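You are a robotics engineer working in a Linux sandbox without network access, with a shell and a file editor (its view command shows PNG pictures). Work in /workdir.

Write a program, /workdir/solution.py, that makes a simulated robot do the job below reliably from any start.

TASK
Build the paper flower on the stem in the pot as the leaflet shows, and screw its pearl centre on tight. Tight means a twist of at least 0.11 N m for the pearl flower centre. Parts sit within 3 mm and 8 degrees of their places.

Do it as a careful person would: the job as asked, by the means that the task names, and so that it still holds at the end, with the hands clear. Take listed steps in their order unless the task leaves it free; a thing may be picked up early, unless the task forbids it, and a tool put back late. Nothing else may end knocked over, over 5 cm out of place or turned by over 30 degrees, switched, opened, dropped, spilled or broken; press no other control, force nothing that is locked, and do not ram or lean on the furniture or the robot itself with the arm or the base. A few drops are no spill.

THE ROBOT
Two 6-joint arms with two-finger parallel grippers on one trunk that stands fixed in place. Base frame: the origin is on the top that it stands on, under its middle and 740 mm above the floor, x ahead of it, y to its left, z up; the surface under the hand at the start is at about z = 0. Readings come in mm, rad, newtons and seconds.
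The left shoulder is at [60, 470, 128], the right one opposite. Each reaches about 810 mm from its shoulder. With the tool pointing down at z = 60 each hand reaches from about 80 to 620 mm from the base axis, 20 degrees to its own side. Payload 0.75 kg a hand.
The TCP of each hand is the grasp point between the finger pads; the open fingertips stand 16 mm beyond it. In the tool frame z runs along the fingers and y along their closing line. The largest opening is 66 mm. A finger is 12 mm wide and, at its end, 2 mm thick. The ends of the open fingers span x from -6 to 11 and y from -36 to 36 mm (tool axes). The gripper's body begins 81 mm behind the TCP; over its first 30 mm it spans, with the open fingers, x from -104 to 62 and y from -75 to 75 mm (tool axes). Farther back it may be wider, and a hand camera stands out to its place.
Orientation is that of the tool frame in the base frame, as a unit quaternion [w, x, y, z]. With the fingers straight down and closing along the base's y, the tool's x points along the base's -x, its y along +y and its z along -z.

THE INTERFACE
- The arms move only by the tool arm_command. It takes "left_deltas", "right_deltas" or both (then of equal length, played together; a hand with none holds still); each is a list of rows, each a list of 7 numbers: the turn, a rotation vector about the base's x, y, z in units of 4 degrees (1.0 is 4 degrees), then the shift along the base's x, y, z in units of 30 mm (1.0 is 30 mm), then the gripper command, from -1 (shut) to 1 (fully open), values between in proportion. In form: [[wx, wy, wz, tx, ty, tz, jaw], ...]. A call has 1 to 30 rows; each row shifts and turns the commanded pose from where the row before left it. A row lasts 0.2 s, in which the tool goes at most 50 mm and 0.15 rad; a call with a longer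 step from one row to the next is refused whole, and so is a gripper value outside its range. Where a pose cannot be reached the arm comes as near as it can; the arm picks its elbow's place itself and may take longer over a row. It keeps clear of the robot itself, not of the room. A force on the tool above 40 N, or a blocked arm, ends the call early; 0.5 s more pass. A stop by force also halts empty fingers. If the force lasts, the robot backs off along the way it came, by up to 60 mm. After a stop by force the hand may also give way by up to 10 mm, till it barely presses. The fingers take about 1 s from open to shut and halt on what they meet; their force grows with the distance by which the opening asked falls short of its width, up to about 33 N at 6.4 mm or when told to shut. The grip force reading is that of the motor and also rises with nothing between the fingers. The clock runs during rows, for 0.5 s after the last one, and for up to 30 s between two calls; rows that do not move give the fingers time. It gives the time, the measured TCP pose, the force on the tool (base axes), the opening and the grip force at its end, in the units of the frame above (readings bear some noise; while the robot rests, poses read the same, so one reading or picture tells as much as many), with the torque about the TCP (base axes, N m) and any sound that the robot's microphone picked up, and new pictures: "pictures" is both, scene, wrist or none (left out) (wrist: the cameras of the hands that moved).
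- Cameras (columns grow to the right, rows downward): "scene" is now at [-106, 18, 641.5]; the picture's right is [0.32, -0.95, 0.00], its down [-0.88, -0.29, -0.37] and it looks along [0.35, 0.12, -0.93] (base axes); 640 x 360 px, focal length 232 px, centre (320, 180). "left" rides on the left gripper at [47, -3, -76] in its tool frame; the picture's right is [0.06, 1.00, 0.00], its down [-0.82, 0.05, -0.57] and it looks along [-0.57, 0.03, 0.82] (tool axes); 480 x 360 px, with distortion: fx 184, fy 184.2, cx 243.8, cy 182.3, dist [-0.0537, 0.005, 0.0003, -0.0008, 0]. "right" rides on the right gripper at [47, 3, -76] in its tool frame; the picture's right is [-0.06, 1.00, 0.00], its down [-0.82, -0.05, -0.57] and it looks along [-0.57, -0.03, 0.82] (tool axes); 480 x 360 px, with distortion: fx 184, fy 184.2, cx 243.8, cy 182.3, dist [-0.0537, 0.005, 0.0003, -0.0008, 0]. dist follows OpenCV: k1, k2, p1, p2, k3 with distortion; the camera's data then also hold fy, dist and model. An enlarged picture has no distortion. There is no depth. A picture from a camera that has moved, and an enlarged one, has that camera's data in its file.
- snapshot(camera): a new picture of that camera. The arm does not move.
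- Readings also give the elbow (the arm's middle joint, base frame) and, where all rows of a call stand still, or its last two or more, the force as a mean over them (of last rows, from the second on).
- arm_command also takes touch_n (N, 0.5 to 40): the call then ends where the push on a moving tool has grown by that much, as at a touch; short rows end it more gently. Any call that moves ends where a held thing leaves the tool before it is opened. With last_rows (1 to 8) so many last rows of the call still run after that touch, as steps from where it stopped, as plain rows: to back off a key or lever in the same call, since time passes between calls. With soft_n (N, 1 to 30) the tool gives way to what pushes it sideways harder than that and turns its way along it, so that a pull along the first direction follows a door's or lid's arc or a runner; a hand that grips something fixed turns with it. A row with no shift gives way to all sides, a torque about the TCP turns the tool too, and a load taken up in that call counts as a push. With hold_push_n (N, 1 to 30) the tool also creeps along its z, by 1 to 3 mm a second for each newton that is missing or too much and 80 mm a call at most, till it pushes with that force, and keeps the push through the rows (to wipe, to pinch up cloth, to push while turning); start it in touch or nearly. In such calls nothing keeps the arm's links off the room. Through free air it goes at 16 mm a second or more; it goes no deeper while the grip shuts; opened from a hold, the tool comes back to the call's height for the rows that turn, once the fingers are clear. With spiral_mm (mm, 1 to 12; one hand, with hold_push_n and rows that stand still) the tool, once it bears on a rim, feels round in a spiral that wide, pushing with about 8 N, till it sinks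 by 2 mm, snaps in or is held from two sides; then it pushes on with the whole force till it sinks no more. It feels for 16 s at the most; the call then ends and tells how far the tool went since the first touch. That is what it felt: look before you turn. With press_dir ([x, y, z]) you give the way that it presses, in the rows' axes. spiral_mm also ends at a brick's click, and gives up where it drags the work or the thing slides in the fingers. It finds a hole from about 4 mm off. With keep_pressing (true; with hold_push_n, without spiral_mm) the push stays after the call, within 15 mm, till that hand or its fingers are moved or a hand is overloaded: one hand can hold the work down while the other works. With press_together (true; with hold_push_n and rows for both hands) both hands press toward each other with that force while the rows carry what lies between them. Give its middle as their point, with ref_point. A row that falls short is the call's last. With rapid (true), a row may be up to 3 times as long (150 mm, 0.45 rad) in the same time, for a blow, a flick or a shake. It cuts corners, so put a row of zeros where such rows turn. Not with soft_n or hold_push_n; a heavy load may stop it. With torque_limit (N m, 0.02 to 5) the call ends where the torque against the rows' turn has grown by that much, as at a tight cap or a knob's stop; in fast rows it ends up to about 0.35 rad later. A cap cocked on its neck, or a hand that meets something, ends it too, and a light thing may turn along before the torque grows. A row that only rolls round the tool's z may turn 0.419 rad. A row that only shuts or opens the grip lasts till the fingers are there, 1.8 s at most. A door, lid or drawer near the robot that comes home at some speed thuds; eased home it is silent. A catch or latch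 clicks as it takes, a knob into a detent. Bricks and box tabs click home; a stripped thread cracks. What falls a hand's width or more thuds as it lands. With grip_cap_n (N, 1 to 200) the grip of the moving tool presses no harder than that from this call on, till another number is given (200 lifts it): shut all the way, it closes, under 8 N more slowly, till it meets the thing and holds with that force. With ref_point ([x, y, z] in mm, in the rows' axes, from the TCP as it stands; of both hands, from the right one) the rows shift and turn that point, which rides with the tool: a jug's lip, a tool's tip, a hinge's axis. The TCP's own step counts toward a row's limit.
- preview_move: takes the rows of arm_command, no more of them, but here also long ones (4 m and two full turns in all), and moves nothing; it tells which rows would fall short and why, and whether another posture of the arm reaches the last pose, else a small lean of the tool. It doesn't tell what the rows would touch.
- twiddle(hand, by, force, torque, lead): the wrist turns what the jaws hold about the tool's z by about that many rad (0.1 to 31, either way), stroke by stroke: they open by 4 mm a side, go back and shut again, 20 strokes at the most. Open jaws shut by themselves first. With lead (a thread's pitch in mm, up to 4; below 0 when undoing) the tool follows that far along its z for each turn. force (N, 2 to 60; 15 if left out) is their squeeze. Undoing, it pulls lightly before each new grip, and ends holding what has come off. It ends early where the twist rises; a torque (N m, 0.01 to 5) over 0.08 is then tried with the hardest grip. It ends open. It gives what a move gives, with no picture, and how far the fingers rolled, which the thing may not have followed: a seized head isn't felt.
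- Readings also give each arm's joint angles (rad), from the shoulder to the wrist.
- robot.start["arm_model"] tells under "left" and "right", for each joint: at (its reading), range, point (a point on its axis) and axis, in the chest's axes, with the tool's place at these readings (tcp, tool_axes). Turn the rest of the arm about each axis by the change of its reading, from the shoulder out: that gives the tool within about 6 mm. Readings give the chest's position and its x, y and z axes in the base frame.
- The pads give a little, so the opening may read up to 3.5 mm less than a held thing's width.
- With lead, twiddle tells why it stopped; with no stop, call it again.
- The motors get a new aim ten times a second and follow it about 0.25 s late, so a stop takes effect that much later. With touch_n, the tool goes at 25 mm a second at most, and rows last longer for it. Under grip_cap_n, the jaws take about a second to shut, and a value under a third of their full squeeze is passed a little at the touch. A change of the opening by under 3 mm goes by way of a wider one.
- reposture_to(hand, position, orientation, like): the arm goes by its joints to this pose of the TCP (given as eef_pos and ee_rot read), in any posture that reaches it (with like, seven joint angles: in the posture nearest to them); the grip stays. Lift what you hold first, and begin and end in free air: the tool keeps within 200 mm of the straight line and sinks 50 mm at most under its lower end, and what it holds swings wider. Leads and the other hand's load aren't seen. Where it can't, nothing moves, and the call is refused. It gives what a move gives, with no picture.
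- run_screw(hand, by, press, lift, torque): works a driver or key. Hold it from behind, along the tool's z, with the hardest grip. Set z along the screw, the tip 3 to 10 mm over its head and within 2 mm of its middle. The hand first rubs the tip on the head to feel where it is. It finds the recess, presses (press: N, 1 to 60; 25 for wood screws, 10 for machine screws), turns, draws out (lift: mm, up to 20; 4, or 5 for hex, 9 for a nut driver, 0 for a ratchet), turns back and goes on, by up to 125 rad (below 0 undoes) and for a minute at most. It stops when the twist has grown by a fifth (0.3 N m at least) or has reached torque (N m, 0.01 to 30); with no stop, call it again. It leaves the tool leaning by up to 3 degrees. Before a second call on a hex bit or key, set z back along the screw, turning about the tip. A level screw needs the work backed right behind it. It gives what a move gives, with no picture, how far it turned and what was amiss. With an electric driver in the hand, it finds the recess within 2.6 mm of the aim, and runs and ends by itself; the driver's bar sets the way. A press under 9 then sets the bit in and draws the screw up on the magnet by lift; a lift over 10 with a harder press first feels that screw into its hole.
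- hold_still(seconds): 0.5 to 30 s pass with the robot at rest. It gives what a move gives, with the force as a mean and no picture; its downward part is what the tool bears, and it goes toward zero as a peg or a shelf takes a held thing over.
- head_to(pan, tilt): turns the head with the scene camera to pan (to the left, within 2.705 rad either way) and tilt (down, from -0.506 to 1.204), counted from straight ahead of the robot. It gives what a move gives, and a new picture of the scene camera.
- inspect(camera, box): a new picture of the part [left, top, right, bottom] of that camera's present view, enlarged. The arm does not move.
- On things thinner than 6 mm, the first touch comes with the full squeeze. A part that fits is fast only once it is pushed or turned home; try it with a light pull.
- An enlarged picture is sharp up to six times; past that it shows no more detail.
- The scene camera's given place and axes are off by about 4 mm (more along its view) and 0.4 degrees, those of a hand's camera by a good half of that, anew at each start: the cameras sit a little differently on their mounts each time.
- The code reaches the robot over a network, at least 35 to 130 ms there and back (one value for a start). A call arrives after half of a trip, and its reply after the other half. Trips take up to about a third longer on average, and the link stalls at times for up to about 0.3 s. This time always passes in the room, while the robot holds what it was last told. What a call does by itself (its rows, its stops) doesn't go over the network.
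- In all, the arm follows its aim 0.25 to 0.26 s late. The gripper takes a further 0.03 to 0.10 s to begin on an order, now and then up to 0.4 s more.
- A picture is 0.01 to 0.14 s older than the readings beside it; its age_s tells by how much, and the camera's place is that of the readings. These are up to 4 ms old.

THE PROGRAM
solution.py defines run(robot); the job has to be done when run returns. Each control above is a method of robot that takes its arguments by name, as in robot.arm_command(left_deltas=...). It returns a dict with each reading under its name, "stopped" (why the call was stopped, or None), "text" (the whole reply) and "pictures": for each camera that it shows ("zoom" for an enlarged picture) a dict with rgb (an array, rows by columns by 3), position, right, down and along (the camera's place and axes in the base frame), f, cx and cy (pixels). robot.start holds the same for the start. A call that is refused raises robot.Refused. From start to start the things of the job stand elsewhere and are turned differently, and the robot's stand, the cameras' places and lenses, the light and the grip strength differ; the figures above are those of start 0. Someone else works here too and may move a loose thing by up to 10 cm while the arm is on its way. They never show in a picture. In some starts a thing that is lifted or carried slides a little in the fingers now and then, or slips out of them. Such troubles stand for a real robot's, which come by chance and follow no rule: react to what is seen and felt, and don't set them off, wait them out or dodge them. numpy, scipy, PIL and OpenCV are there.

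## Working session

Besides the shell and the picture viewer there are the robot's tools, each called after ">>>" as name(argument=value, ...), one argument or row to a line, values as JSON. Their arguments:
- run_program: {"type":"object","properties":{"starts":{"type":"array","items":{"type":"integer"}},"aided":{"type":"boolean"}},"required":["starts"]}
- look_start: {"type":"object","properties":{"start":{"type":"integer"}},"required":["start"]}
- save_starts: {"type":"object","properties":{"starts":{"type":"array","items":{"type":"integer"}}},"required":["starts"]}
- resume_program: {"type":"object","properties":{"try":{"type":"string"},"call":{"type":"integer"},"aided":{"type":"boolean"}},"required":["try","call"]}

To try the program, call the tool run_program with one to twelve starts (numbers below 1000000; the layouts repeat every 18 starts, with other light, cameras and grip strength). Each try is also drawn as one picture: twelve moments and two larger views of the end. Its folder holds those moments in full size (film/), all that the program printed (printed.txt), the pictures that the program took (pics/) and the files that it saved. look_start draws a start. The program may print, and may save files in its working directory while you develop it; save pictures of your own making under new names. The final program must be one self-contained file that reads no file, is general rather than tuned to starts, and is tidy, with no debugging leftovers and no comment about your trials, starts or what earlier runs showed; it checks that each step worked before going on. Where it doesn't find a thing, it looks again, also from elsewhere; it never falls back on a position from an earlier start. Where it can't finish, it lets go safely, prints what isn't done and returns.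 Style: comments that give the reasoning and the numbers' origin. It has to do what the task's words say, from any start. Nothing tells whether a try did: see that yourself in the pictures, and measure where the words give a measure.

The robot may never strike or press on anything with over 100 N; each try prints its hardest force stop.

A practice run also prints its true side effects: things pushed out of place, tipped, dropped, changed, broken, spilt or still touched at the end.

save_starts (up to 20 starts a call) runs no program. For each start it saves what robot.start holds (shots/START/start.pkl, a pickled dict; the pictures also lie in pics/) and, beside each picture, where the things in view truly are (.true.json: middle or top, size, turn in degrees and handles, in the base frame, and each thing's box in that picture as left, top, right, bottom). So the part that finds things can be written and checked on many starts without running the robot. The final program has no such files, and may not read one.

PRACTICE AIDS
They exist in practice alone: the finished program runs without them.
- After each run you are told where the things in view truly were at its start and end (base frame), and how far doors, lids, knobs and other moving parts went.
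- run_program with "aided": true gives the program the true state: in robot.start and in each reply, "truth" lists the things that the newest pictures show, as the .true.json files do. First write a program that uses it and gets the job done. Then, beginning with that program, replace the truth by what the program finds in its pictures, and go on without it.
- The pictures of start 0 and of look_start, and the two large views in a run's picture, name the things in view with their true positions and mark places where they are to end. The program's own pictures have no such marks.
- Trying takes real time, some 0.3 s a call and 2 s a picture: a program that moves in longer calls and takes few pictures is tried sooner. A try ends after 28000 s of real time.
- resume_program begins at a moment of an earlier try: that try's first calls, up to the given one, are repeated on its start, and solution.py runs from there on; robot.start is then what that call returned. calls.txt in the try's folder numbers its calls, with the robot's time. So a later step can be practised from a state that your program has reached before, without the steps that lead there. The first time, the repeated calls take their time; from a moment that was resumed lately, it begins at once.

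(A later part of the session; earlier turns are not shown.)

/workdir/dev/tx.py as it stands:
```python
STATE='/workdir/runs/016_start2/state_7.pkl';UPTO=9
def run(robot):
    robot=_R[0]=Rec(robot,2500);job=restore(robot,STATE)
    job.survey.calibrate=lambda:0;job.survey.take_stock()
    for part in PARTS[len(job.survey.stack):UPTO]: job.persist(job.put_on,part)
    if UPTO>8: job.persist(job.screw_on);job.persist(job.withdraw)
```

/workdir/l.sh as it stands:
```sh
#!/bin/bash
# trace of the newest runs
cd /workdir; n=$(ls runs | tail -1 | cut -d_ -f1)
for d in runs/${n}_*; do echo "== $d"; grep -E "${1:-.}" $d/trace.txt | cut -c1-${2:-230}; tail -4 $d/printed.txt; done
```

```bash
cd /workdir; ./l.sh "SETB|stroke|wrench|screw_on|choose_grip|feed False" 330; ./l.sh "turn_back|grasp" 150 | awk 'NR%8<2'
```

```text
== runs/030_start2
[5 0s] choose_grip pearl left [ 4.7  0.  20.5] lean -26.0 side 0.0 spin -150.0
[11 0s] SETBACK the pearl is not where it was
[24 0s] choose_grip pearl left [ 4.7  0.  20.5] lean -26.0 side 0.0 spin 180.0
[40 0s] SETBACK the stem's end is not where it was
[59 564s] feed False -1.4,1.2,-175/0 -0.8,-0.4,-176/3 -0.2,0.4,-177/3 0.8,0.4,-178/2 0.6,-1.4,-180/2 -0.8,0.7,-182/1 -0.6,1.3,-184/2 0.3,-0.3,-186/1 0.4,-1.0,-186/3 0.6,-1.0,-186/3 0.1,-0.2,-186/5 -0.2,-0.1,-187/0
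[63 0s] choose_grip pearl left [ 4.7  0.  20.5] lean -26.0 side 0.0 spin 0.0
[80 0s] SETBACK the stem's end is not where it was
[92 0s] SETBACK the stem's end is not where it was
[109 636s] feed False -1.0,1.3,-176/0 0.1,-0.8,-177/3 0.1,1.2,-179/2 0.8,-0.4,-181/1 0.2,-0.6,-182/2 -0.0,0.0,-185/1 -0.0,-0.6,-185/5 0.1,-0.6,-184/5 0.1,-0.4,-184/5 0.1,-0.4,-184/0
[113 0s] choose_grip pearl left [ 4.7  0.  20.5] lean -26.0 side 0.0 spin 0.0
[130 0s] SETBACK the stem's end is not where it was
[162 705s] feed False -0.0,-0.1,10/0 0.1,-0.2,9/1 -0.3,-1.2,5/0 -0.6,1.4,0/0 -0.4,0.7,-2/0 0.3,-0.8,-3/1 0.2,-0.6,-4/1 0.8,-0.1,-4/2 0.3,-0.2,-4/3 0.0,0.1,-4/5 0.0,0.1,-4/6 0.3,-0.2,-3/6 -0.2,-0.2,-4/5 -0.2,-0.2,-4/0
[163 708s] stroke left p3.0 None 48 tot 48 lo[ 0.  -0.  -0.2] hi[0.3 0.  0. ] fr 0.040 w26.3 
[169 0s] choose_wrench left [ 5.6  0.  20.6] lean -34.0 side 0.0 spin 0.0 back 114
[182 736s] stroke left p3.0 None 90 tot 139 lo[ 0.   0.  -0.1] hi[0.2 0.1 0. ] fr 0.040 w26.0 
[189 751s] stroke left p3.0 None 90 tot 229 lo[0. 0. 0.] hi[0.4 0.6 0.3] fr 0.040 w26.0 
[197 768s] stroke left p3.0 None 120 tot 349 lo[ 0.   0.  -0.8] hi[0.6 0.3 0. ] fr 0.040 w26.0 
[206 787s] stroke left p3.0 None 120 tot 469 lo[ 0.  -0.7 -0.4] hi[0.3 0.  0. ] fr 0.040 w26.3 
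[217 807s] stroke left p3.0 None 120 tot 589 lo[-0.4 -0.4 -0.6] hi[0. 0. 0.] fr 0.040 w26.0 
[226 826s] stroke left p3.0 None 120 tot 709 lo[ 0.   0.  -0.6] hi[1.  0.1 0. ] fr 0.040 w26.3 
[235 844s] stroke left p3.0 None 120 tot 829 lo[-0.4  0.  -0. ] hi[0. 0. 0.] fr 0.040 w26.0 
[245 864s] stroke left p3.0 None 120 tot 949 lo[-0.  -0.4 -0.6] hi[0. 0. 0.] fr 0.040 w26.3 
[254 882s] stroke left p3.0 None 120 tot 1069 lo[ 0.  -1.  -0.3] hi[0.1 0.  0. ] fr 0.040 w26.3 
[282 0s] stroke left p3.0 None 120 tot 1189 lo[-0.4 -1.  -1.2] hi[0.6 0.  0. ] fr 0.039 w26.3 -4/33.6 3/33.5 -1/33.5 -9/33.7 -6/33.7 4/33.7 -0/33.6 -3/33.5 -7/33.6
[308 0s] stroke left p3.0 None 120 tot 1309 lo[-0.1 -0.9 -0.6] hi[1.7 0.  1.1] fr 0.024 w26.0 -3/33.3 1/33.3 -7/33.3 -11/33.3 0/33.1 2/33.3 5/33.3 5/33.1 2/33.1
[339 0s] stroke left p3.0 None 120 tot 1429 lo[-0.4 -1.2 -0.5] hi[0.4 0.  0.8] fr 0.014 w26.0 0/33.1 5/33.1 3/33.1 -5/32.9 2/33.3 -3/32.9 -4/32.3 -2/32.9 -2/33.1
[368 0s] stroke left p3.0 None 120 tot 1548 lo[-0.3 -0.8 -0.4] hi[1.1 0.2 0.4] fr 0.008 w26.0 6/33.0 -0/33.0 1/32.2 -1/32.2 2/32.6 5/32.1 0/32.1 1/32.7 2/32.9
[394 0s] stroke left p3.0 None 120 tot 1668 lo[-0.9 -1.  -0.7] hi[0.6 0.  0.8] fr 0.008 w26.0 1/32.3 4/32.1 -4/32.6 -2/32.3 1/31.8 0/31.9 2/32.5 1/31.8 14/32.4
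[421 0s] stroke left p3.0 None 120 tot 1788 lo[-0.3 -1.  -1.5] hi[1. 0. 0.] fr 0.006 w26.0 1/31.2 9/35.9 -2/31.9 -5/31.9 -8/31.1 -0/32.1 -4/31.9 0/31.9 11/32.3
[449 0s] stroke left p3.0 None 120 tot 1908 lo[-0.5 -0.9 -1. ] hi[1.  0.1 0.3] fr 0.005 w26.0 -1/31.3 4/31.7 1/31.6 -2/35.7 -0/31.9 0/31.9 -1/31.2 -4/32.3 0/31.1
[476 0s] stroke left p3.0 None 120 tot 2028 lo[-0.1 -1.2 -1.2] hi[1.4 0.  0.3] fr 0.005 w26.0 -2/30.0 6/32.4 2/32.3 -1/32.3 1/30.8 -2/30.6 -0/30.7 -1/30.7 3/30.7
[505 0s] stroke left p3.0 None 120 tot 2148 lo[ 0.  -1.3 -0.8] hi[2.3 0.  0.4] fr 0.005 w26.0 0/30.6 8/31.3 5/30.9 -0/31.6 2/31.6 -4/29.5 0/31.7 4/30.8 6/28.9
[517 0s] stroke left p3.0 10 10 tot 2158 lo[0. 0. 0.] hi[3.  0.2 0.4] fr 0.005 w26.3 
[569 1180s] SETBACK the pearl is not in the fingers
[576 0s] choose_wrench left [ 5.6  0.  20.6] lean -34.0 side 0.0 spin 0.0 back 107
[594 0s] stroke left p3.0 38 38 tot 2195 lo[-1.2  0.  -0.1] hi[4.6 5.3 0.4] fr 0.005 w24.1 19/8.2 -1/7.3
[616 0s] stroke left p9.0 24 23 tot 2218 lo[-1.1 -0.  -6. ] hi[0.9 2.3 0.2] fr 0.005 w26.6 4/-5.6 5/-5.6 24/-5.6 26/-5.7 19/-7.2
[619 0s] screw_on weig[423.0, 7.0] z0 y73 t0; larg z139 y-40 t0; pink z151 y109 t0; smal z163 y-82 t0; pear[423.0, 7.0] z187 y-85 t0
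Setback: the stem's end is not where it was.
Setback: the stem's end is not where it was.
Setback: the stem's end is not where it was.
Setback: the pearl is not in the fingers.
== runs/030_start2
[188 746s] grasp [ 5.6  0.  21.9] lean -33.8 side -0.1 spin 0.0 w26.0
[194 0s] turn_back weig[398.0, 8.0] z0 y118 t0; larg z139 y5 t0; pink z151 y155 t0; smal z163 y-36 t0; pear[398.0, 8.0] z193 y113 t0
[225 820s] grasp [ 5.7 -0.1 19.7] lean -33.8 side 0.8 spin -0.1 w26.3
[231 0s] turn_back weig[398.0, 8.0] z0 y118 t0; larg z139 y5 t0; pink z151 y155 t0; smal z163 y-36 t0; pear[398.0, 8.0] z192 y-8 t0
[264 896s] grasp [ 7.4 -0.1 22.8] lean -33.5 side 0.7 spin -0.2 w26.3
[287 0s] turn_back weig[398.0, 8.0] z0 y117 t0; larg z139 y5 t0; pink z151 y155 t0; smal z163 y-36 t0; pear[398.0, 8.0] z190 y-129 t0
[376 1007s] grasp [ 1.8 -0.2 16.1] lean -32.6 side 1.6 spin -0.2 w26.0
[399 0s] turn_back weig[399.0, 8.0] z0 y116 t0; larg z139 y3 t0; pink z151 y153 t0; smal z163 y-38 t0; pear[399.0, 8.0] z189 y112 t0
[487 1115s] grasp [ 2.9 -0.2 17.9] lean -32.3 side 1.4 spin -0.3 w26.3
[510 0s] turn_back weig[401.0, 9.0] z0 y113 t0; larg z139 y0 t0; pink z151 y150 t0; smal z163 y-42 t0; pear[401.0, 9.0] z187 y-9 t0
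[604 1220s] grasp [ 9.8 -0.2 26.5] lean -36.3 side 1.7 spin 0.8 w26.0
Setback: the stem's end is not where it was.
```

```bash
cd /workdir && ls && wc -l src/*.py dev/*.py && cat b.sh r.sh l.sh
```

```text
__pycache__
an.py
b.sh
c3.py
c4.py
cal1.py
cal2.py
cal6.pkl
dev
ed.py
fr.py
l.sh
lay.py
lib.py
mont.py
pics
py
r.sh
runs
shots
solution.py
src
start0
   146 src/10_geom.py
   317 src/20_calib.py
   361 src/30_motion.py
   321 src/40_shapes.py
    95 src/45_held.py
   224 src/50_survey.py
   267 src/60_job.py
   113 src/70_screw.py
    74 src/80_job.py
    15 dev/aims.py
    20 dev/base0.py
     2 dev/full.py
    26 dev/kin0.py
    34 dev/meas.py
    22 dev/offline.py
    54 dev/petals.py
    17 dev/rec.py
     5 dev/res.py
    22 dev/t1.py
    13 dev/t10.py
    16 dev/t11.py
    12 dev/t12.py
    16 dev/t2.py
    30 dev/t3.py
    41 dev/t4.py
    38 dev/t5.py
     6 dev/t6.py
     9 dev/t7.py
    22 dev/t8.py
    20 dev/t9.py
   109 dev/trace.py
     6 dev/tx.py
  2473 total
#!/bin/bash
cd /workdir; cat dev/rec.py src/*.py dev/trace.py dev/$1.py > solution.py; python -m py_compile solution.py; date
#!/bin/bash
# r.sh run state upto: build a resumed try
cd /workdir; (echo "STATE='/workdir/runs/$1/state_$2.pkl';UPTO=${3:-9}"; cat dev/${4:-res}.py) > dev/tx.py; ./b.sh tx; grep "STATE $2" runs/$1/trace.txt
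#!/bin/bash
# trace of the newest runs
cd /workdir; n=$(ls runs | tail -1 | cut -d_ -f1)
for d in runs/${n}_*; do echo "== $d"; grep -E "${1:-.}" $d/trace.txt | cut -c1-${2:-230}; tail -4 $d/printed.txt; done
```

```bash
cd /workdir && cat src/10_geom.py src/20_calib.py
```

```text
import itertools
from collections import namedtuple
from functools import cached_property

import cv2
import numpy as np
from scipy.interpolate import CubicSpline
from scipy.spatial.transform import Rotation

# ------------------------------------------------------------------------------------------------
# Geometry. Millimetres and radians; a pose is a 4 x 4 matrix, and most helpers take stacks of them.
# ------------------------------------------------------------------------------------------------

DEG = np.pi / 180
UP = np.array([0.0, 0.0, 1.0])
norm = np.linalg.norm


def unit(v):
    return v / (norm(v, axis=-1, keepdims=True) + 1e-12)


def wrap(angle, period=2 * np.pi):
    return (angle + period / 2) % period - period / 2


def turn(axis, angle):
    """Turn about the x, y or z axis (0, 1, 2)."""
    angle = np.asarray(angle, float)
    pose = np.zeros(angle.shape + (4, 4))
    i, j = (axis + 1) % 3, (axis + 2) % 3
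    pose[..., axis, axis] = pose[..., 3, 3] = 1
    pose[..., i, i] = pose[..., j, j] = np.cos(angle)
    pose[..., j, i] = np.sin(angle)
    pose[..., i, j] = -pose[..., j, i]
    return pose


def shift(x=0.0, y=0.0, z=0.0):
    offset = np.stack(np.broadcast_arrays(x, y, z), -1)
    pose = np.tile(np.eye(4), offset.shape[:-1] + (1, 1))
    pose[..., :3, 3] = offset
    return pose


def motion(six):
    """Pose from a rotation vector and a shift."""
    pose = np.eye(4)
    pose[:3, :3] = cv2.Rodrigues(np.array(six[:3], float))[0]
    pose[:3, 3] = six[3:]
    return pose


def rotvec(pose):
    return Rotation.from_matrix(pose[..., :3, :3]).as_rotvec()


def inverse(pose):
    return np.linalg.inv(pose)


def apply(pose, points):
    points = np.asarray(points, float)
    if points.ndim == 1:
        return pose[..., :3, :3] @ points + pose[..., :3, 3]
    return points @ np.swapaxes(pose[..., :3, :3], -1, -2) + pose[..., None, :3, 3]


def between(a, b, share):
    """The pose that share of the way from a to b, on a straight line."""
    pose = a @ motion([*rotvec(inverse(a) @ b) * share, 0, 0, 0])
    pose[:3, 3] += (b - a)[:3, 3] * share
    return pose


def tilt_of(pose):
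    return np.arccos(np.clip(pose[..., 2, 2], -1, 1))


def yaw_of(pose):
    """Turn about the vertical that is left when the pose is stood upright the shortest way."""
    return np.arctan2(pose[1, 0] - pose[0, 1], pose[0, 0] + pose[1, 1])


def circle(radius, z, count):
    angle = np.arange(count) * 2 * np.pi / count
    return np.c_[radius * np.cos(angle), radius * np.sin(angle), np.full(count, float(z))]


class Chain:
    """One arm as robot.start["arm_model"] gives it: a turret, two links and a ball wrist."""

    JOINTS = [0, 1, 3, 4, 5, 6]  # the third of the seven readings is a fixed dummy

    def __init__(self, start, hand):
        model = start["arm_model"][hand]
        points = np.array(model["point"])
        upper = points[3] - points[1]
        self.limits = np.array(model["range"])[self.JOINTS]
        self.sense = model["axis"][0][2]  # the arms mirror each other
        self.shoulder = points[1] + np.round(start["chest position"])
        self.upper, self.fore = norm(upper), norm(points[5] - points[3])
        self.hand = norm(model["tcp"] - points[5])
        self.crank = np.arctan2(np.cross(model["axis"][1], UP) @ upper, upper[2]) - model["at"][1]

    def links(self, q):
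        """Elbow point, wrist point and tool pose."""
        q = np.moveaxis(np.asarray(q, float), -1, 0)
        turret = turn(2, self.sense * q[0])
        elbow = self.shoulder + (turret @ turn(1, q[1] + self.crank))[..., :3, 2] * self.upper
        fore = turret @ turn(1, q[1] + q[2])
        wrist = elbow + fore[..., :3, 2] * self.fore
        tool = fore @ turn(2, self.sense * q[3]) @ turn(1, q[4]) @ turn(2, self.sense * q[5])
        tool[..., :3, 3] = wrist + tool[..., :3, 2] * self.hand
        return elbow, wrist, tool

    def forward(self, q):
        return self.links(q)[2]

    def solve(self, tool):
        """Joint angles with the elbow up and the wrist bent forward. Out of reach, the elbow comes out straight."""
        reach = tool[..., :3, 3] - tool[..., :3, 2] * self.hand - self.shoulder
        heading = np.arctan2(reach[..., 1], reach[..., 0])
        cosine = ((reach ** 2).sum(-1) - self.upper ** 2 - self.fore ** 2) / (2 * self.upper * self.fore)
        bend = np.arccos(np.clip(cosine, -1, 1))
        lean = (np.arctan2(norm(reach[..., :2], axis=-1), reach[..., 2])
                - np.arctan2(self.fore * np.sin(bend), self.upper + self.fore * np.cos(bend)))
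        rest = turn(1, -lean - bend) @ turn(2, -heading) @ tool
        return np.stack([self.sense * heading, lean - self.crank, bend + self.crank,
                         self.sense * np.arctan2(rest[..., 1, 2], rest[..., 0, 2]), tilt_of(rest),
                         self.sense * np.arctan2(rest[..., 2, 1], -rest[..., 2, 0])], -1)

    def levers(self, q):
        """How far the weight hangs out beyond the shoulder and the elbow, in metres."""
        elbow, wrist, tool = self.links(q)
        out = turn(2, self.sense * np.asarray(q)[..., 0])[..., :3, 0]
        hand = (wrist + tool[..., :3, 3]) / 2
        fore = ((wrist + hand) / 2 - elbow) * out
        return np.stack([((elbow - self.shoulder) * out + 0.6 * fore).sum(-1), fore.sum(-1)], -1) / 1000

    def wrist_levers(self, q):
        """How fast the hand's direction sinks with the forearm's roll and with the wrist's bend."""
        q = np.moveaxis(np.asarray(q, float), -1, 0)
        pitch = q[1] + q[2]
        return np.stack([-np.sin(pitch) * np.sin(q[3]) * np.sin(q[4]),
                         np.cos(pitch) * np.sin(q[4]) + np.sin(pitch) * np.cos(q[3]) * np.cos(q[4])], -1)


# ------------------------------------------------------------------------------------------------
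# Pictures, and the calibration that turns the motors' readings into true poses
# ------------------------------------------------------------------------------------------------

HANDS = ("left", "right")
BOARD_SIZES = ((290, 300), (290, 260))  # the two work boards, along x and y
BOARD_TOP = 6.0
FINGERTIPS = np.array([0.0, 0.0, 16.0])  # in tool axes
ANY = "any"  # stands for a colour where all that is known is that it differs from its neighbour's
BOARD_BORDER = 5.5  # width of the wooden strip round each board


def read_pose(picture):
    pose = shift(*picture["position"])
    axes = np.array([picture["right"], picture["down"], picture["along"]]).T
    pose[:3, :3] = Rotation.from_matrix(axes).as_matrix()
    return pose


def read_joints(hand, reply):
    """These are less noisy than the reading of the tool's pose."""
    return np.array(reply[hand + "_joint angles"])[Chain.JOINTS]


def sample(image, pixels):
    """Bilinear samples of an image; zero outside it."""
    flat = np.nan_to_num(pixels.reshape(-1, 2), nan=-9).astype(np.float32)
    rows = -(-len(flat) // 1024) + 1  # cv2.remap takes no very long rows
    values = cv2.remap(image, np.resize(flat, (rows, 1024, 2)), None, cv2.INTER_LINEAR)
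    return values.reshape(rows * 1024, -1)[:len(flat)].reshape(pixels.shape[:-1] + image.shape[2:])


def blur(image, sigma):
    return cv2.GaussianBlur(image.astype(np.float32), (0, 0), sigma)


def disc(radius):
    return cv2.getStructuringElement(cv2.MORPH_ELLIPSE, (2 * int(radius) + 1,) * 2)


def robust_fit(misses, x, spread, rounds):
    """Gauss-Newton with Cauchy weights. misses(x) counts in standard deviations; x is expected
    within spread of zero. Gives the best x and its covariance."""
    for _ in range(rounds):
        miss = misses(x)
        slope = np.stack([misses(x + step) - miss for step in np.diag(spread * 1e-4)], 1) * 1e4
        weighted = slope.T / (1 + (miss / 2) ** 2)
        covariance = inverse(weighted @ slope + np.eye(len(x)))
        x = x - spread * (covariance @ (weighted @ miss + x / spread))
    return x, covariance * np.outer(spread, spread)


class View:
    """A picture with its lens. Its pose follows the calibration as that improves."""

    def __init__(self, picture, camera, calibration):
        self.camera, self.calibration = camera, calibration
        self.rgb = np.asarray(picture["rgb"], np.float32)
        self.size = np.array(self.rgb.shape[1::-1])
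        self.f = np.array([picture["f"], picture.get("fy", picture["f"])])
        self.centre = np.array([picture["cx"], picture["cy"]]) - 0.5  # pixel middles are whole numbers here
        self.dist = np.array(picture.get("dist", np.zeros(5)), float)
        self.read = read_pose(picture)
        self.layers = {}
        if camera in HANDS:
            self.q = calibration.chains[camera].solve(self.read @ inverse(calibration.mounts[camera]))
        self.pose = calibration.camera_poses([self])[0]

    @property
    def eye(self):
        return self.pose[:3, 3]

    def to_pixels(self, local):
        """Pixels of points given in the camera's own axes."""
        xy = np.clip(local[..., :2] / np.maximum(local[..., 2:], 1.0), -3, 3)
        if self.dist.any():
            k1, k2, p1, p2, _ = self.dist
            r2 = (xy ** 2).sum(-1, keepdims=True)
            xy = xy * (1 + k1 * r2 + k2 * r2 ** 2 + 2 * xy @ [[p2], [p1]]) + r2 * [p2, p1]
        return xy * self.f + self.centre

    def project(self, points, pose=None):
        return self.to_pixels(apply(inverse(self.pose if pose is None else pose), points))

    def rays(self, pixels):
        xy = (np.asarray(pixels, float) - self.centre) / self.f
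        xy = cv2.undistortPoints(xy.reshape(-1, 1, 2), np.eye(3), self.dist).reshape(xy.shape)
        return unit(xy @ self.pose[:3, :2].T + self.pose[:3, 2])

    def on_level(self, pixels, z):
        rays = self.rays(pixels)
        return self.eye + rays * (z - self.eye[2]) / np.minimum(rays[..., 2:], -1e-3)

    def scale(self, point):
        """Pixels per millimetre at that point."""
        return self.f[0] / max((point - self.eye) @ self.pose[:3, 2], 30.0)

    def inside(self, pixels, margin=0):
        return ((pixels >= margin) & (pixels <= self.size - 1 - margin)).all(-1)

    @cached_property
    def chroma(self):
        """Colour as a complex number: its angle is the hue, its size the saturation."""
        rgb = blur(self.rgb, 0.8)
        level = rgb.mean(2) + 12
        fading = np.minimum(130 / level, 1)[..., None]  # a cast shows less in the highlights
        red, green, blue = np.moveaxis(rgb / self.calibration.grey(self.camera) ** fading, -1, 0)
        return (red - (green + blue) / 2 + 0.866j * (green - blue)) / level

    @cached_property
    def black(self):
        """Where the robot's own black parts may be."""
        return ((blur(self.rgb.max(2), 0.8) < 55) & (abs(self.chroma) < 0.25)).astype(np.float32)

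    def layer(self, colour):
        """From 0 to 1, how much each pixel has of a colour (hue, saturation); for None, its brightness."""
        if colour not in self.layers:
            if colour == ANY:
                layer = blur(np.log(self.rgb + 25), 1.2)
            elif colour is None:
                layer = 1.5 * np.log(self.rgb.mean(2) + 20)
            else:
                along = self.chroma * np.exp(-1j * colour[0] * DEG) / colour[1]
                layer = np.clip(1.6 * (along.real - 1.5 * abs(along.imag)) - 0.45, 0, 1)
                if colour[1] <= 0.1:  # nearly white: the tint tells it in the shade, the brightness in the light
                    layer = 0.6 * layer + self.layer(None)
            self.layers[colour] = blur(layer, 0.9)
        return self.layers[colour]


class Calibration:
    """The hands truly stand some degrees off their readings. That is well described by a zero error
    of each joint, some sag under weight, the seat of each arm's foot and that of each camera. All are fitted
    together to the wooden borders of the two boards, as seen by all three cameras."""

    # Expected size of: joint zeros, sag of shoulder and elbow per metre of lever, sag of the wrist,
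    # the camera's turn and shift on its mount, the turn and shift of the arm's foot.
    ARM = np.r_[np.array([0.6, 0.5, 0.7, 3, 2.5, 3.5, 0.7, 0.8, 0.2]) * DEG,
                [0.25 * DEG] * 3, [2.5] * 3, [0.3 * DEG] * 3, [2.0] * 3]
    SCENE = np.r_[[0.4 * DEG] * 3, 4, 4, 6]
    BOARD = np.r_[2 * DEG, 12, 12]
    SPREAD = np.r_[ARM, ARM, SCENE, BOARD, BOARD]
    SLOTS = {"left": slice(0, 21), "right": slice(21, 42), "scene": slice(42, 48), "boards": slice(48, 54)}

    def __init__(self, start):
        self.chains = {hand: Chain(start, hand) for hand in HANDS}
        self.mounts = {hand: inverse(chain.forward(read_joints(hand, start))) @ read_pose(start["pictures"][hand])
                       for hand, chain in self.chains.items()}
        self.x = np.zeros(len(self.SPREAD))
        self.covariance = np.diag(self.SPREAD ** 2)
        self.boards = []
        self.sightings = []
        self.fingertips = {}  # the point midway between them, in each hand camera's axes
        self.greys = {camera: [] for camera in start["pictures"]}

    def grey(self, camera):
        """This camera's colour cast, as it shows on the grey boards."""
        return np.median(self.greys[camera] or [np.ones(3)], 0).astype(np.float32)

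    def joint_error(self, hand, q, x):
        arm, chain = x[self.SLOTS[hand]], self.chains[hand]
        error = np.zeros(np.shape(q)) + arm[:6]
        error[..., 1:3] += arm[6:8] * chain.levers(q)
        error[..., 3:5] += arm[8] * chain.wrist_levers(q)
        return error

    def foot(self, hand, x):
        place = self.chains[hand].shoulder[:2]
        return shift(*place) @ motion(x[self.SLOTS[hand]][15:]) @ shift(*-place)

    def true_tool(self, hand, q, x=None):
        x = self.x if x is None else x
        return self.foot(hand, x) @ self.chains[hand].forward(q + self.joint_error(hand, q, x))

    def joints_for(self, hand, tool):
        """The readings at which the tool truly has this pose."""
        q = self.chains[hand].solve(inverse(self.foot(hand, self.x)) @ tool)
        return q - self.joint_error(hand, q - self.x[self.SLOTS[hand]][:6], self.x)

    def mount(self, hand, x=None):
        x = self.x if x is None else x
        return self.mounts[hand] @ motion(x[self.SLOTS[hand]][9:15])

    def camera_poses(self, views, x=None):
        """True poses of some views of one camera."""
        x = self.x if x is None else x
        camera = views[0].camera
        if camera == "scene":
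            return np.array([view.read for view in views]) @ motion(x[self.SLOTS[camera]])
        return self.true_tool(camera, np.array([view.q for view in views]), x) @ self.mount(camera, x)

    @staticmethod
    def border(size, along=0.0, inset=BOARD_BORDER / 2):
        """Points round a board's top face, in the board's axes."""
        corners = np.array([[1, 1, 0], [-1, 1, 0], [-1, -1, 0], [1, -1, 0]]) * (np.r_[size, 0] / 2 - inset)
        shares = np.linspace(0.04, 0.96, 30)[:, None] + along
        return np.concatenate([a + (b - a) * shares for a, b in zip(corners, np.roll(corners, -1, 0))])

    def board_poses(self, x=None):
        x = self.x if x is None else x
        return [board @ shift(dx, dy) @ turn(2, yaw)
                for board, (yaw, dx, dy) in zip(self.boards, x[self.SLOTS["boards"]].reshape(2, 3))]

    def floor(self, points, margin=0.0):
        """Height of the bench, or of a board that lies within margin, under each point."""
        return BOARD_TOP * np.any([(abs(apply(inverse(pose), points)[..., :2]) < np.array(size) / 2 + margin).all(-1)
                                   for pose, size in zip(self.board_poses(), BOARD_SIZES)], 0)

    def border_points(self, x, eyes, along=0.0):
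        """The middle of the wood as seen from these places: from outside, the side face shows too."""
        inner, outer = (np.concatenate([apply(pose, self.border(size, along, inset))
                                        for pose, size in zip(self.board_poses(x), BOARD_SIZES)])
                        for inset in (BOARD_BORDER, 0))
        side_shows = ((eyes[..., None, :] - outer) * (outer - inner)).sum(-1, keepdims=True) > 0
        return (inner + outer - side_shows * UP * BOARD_TOP) / 2

    @staticmethod
    def woodiness(view):
        """Bright where a narrow strip is yellower than what lies on both sides of it."""
        red, green, blue = np.moveaxis(blur(view.rgb, 0.7), -1, 0)
        yellow = ((red + green) / 2 - blue) * 140 / np.percentile(green, 70)
        return np.clip(cv2.morphologyEx(yellow.astype(np.float32), cv2.MORPH_TOPHAT, disc(9)), 0, 80)

    def find_boards(self, view):
        """Match each board's outline against a plan of the table (2 mm cells) made from a scene view."""
        grid = np.stack(np.meshgrid(np.arange(0, 660, 2.0), np.arange(-620, 560, 2.0), [BOARD_TOP], indexing="ij"), -1)
        plan = sample(np.minimum(self.woodiness(view), 25), view.project(grid[:, :, 0]))
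        plan = blur(plan, 1.5) - blur(plan, 6)
        self.boards = []
        for size in BOARD_SIZES:
            found = []
            for yaw in np.arange(-44, 45) * DEG:
                cells = np.round(apply(turn(2, yaw), self.border(size))[:, :2] / 2).astype(int)
                outline = np.zeros((221, 221), np.float32)
                outline[tuple((cells + 110).T)] = 1 / len(cells)
                _, score, _, (j, i) = cv2.minMaxLoc(cv2.filter2D(plan, -1, outline, borderType=cv2.BORDER_CONSTANT))
                found.append((score, shift(*grid[i, j, 0]) @ turn(2, yaw)))
            score, pose = max(found, key=lambda entry: entry[0])
            if score < 3:
                return False
            self.boards.append(pose)
            plan[(abs(apply(inverse(pose), grid[:, :, 0])[..., :2]) < np.array(size) / 2 + 6).all(-1)] = 0
        return True

    def pose_covariance(self, view):
        back = inverse(self.camera_poses([view])[0])
        moves = np.array([back @ self.camera_poses([view], self.x + step)[0] for step in np.diag(self.SPREAD * 1e-3)])
        slope = np.c_[rotvec(moves), moves[:, :3, 3]].T / (self.SPREAD * 1e-3)
        return slope @ self.covariance @ slope.T + np.diag([0.1 * DEG] * 3 + [0.5] * 3) ** 2

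    def add(self, view):
        """Find the borders in this view and fit everything anew. Tells whether the view was of use."""
        wood = self.woodiness(view)
        pose, covariance = self.camera_poses([view])[0], self.pose_covariance(view)
        points, ahead = self.border_points(self.x, pose[:3, 3]), self.border_points(self.x, pose[:3, 3], 0.005)

        # The best of many likely poses brings each border within reach of the search across it.
        ridges = blur(np.minimum(wood, 30), 2.5) - blur(np.minimum(wood, 30), 8)
        root = np.linalg.cholesky(covariance)
        draws = np.random.default_rng(0).normal(size=(2500, 6))
        best = np.zeros(6)
        for width in (1.3, 0.4, 0.15):
            tries = best + draws * width
            poses = pose @ np.array([motion(root @ draw) for draw in tries])
            scores = sample(ridges, view.project(points, poses)).sum(1) - 2 * (tries ** 2).sum(1)
            best = tries[scores.argmax()]

        smooth = blur(wood, 1.3)
        robot = cv2.dilate((view.rgb.max(2) < 0.4 * np.percentile(view.rgb, 70)).astype(np.float32), disc(3))
        for reach in (7, 4, 3):
            now = pose @ motion(root @ best)
            pixels = view.project(points, now)
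            normals = unit(view.project(ahead, now) - pixels)[:, ::-1] * [1, -1]
            steps = np.arange(-reach, reach + 1.0)
            profiles = sample(smooth, pixels[:, None] + normals[:, None] * steps[:, None])
            offsets, heights = peaks(profiles)
            seen = (heights > 14) & view.inside(pixels, 8) & (sample(robot, pixels) == 0)
            if seen.sum() < 25:
                return False
            targets, normals = (pixels + normals * (offsets - reach)[:, None])[seen], normals[seen]

            def misses(draw):
                return ((view.project(points[seen], pose @ motion(root @ draw)) - targets) * normals).sum(1) / 0.4

            best, _ = robust_fit(misses, best, np.ones(6), 4)
        if self.sightings and ((abs(misses(best)) < 2).sum() < max(25, 0.6 * seen.sum()) or norm(best) > 7):
            return False
        self.sightings.append((view, seen, targets, normals))
        self.x, self.covariance = robust_fit(self.misses, self.x, self.SPREAD, 8)
        view.pose = self.camera_poses([view])[0]
        spots = view.project(apply(np.array(self.board_poses()), np.r_[circle(60, 0, 40), circle(110, 0, 80)]))
        colours = sample(blur(view.rgb, 1.5), spots[view.inside(spots, 3) & (sample(robot, spots) == 0)])
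        self.greys[view.camera] += list(colours / colours.mean(1, keepdims=True))
        return True

    def misses(self, x):
        misses = [np.tile(apply(self.mount(hand, x), point) - FINGERTIPS, 9) / 0.6  # ninefold, as it is no outlier
                  for hand, point in self.fingertips.items()]
        for camera in ("scene",) + HANDS:
            sightings = [sighting for sighting in self.sightings if sighting[0].camera == camera]
            if sightings:
                poses = self.camera_poses([sighting[0] for sighting in sightings], x)
                misses += [((view.project(points[seen], pose) - targets) * normals).sum(1) / 0.4
                           for (view, seen, targets, normals), pose, points
                           in zip(sightings, poses, self.border_points(x, poses[:, :3, 3]))]
        return np.concatenate(misses)


def peaks(profiles):
    """Place (between samples) and height of each row's maximum; height 0 where that is at an end."""
    index = profiles.argmax(1)
    inner = np.clip(index, 1, profiles.shape[1] - 2)
    before, top, after = (profiles[np.arange(len(profiles)), inner + step] for step in (-1, 0, 1))
    fraction = np.clip((after - before) / np.maximum(2 * (2 * top - before - after), 1e-6), -0.5, 0.5)
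    return inner + fraction, np.where(index == inner, top, 0)
```

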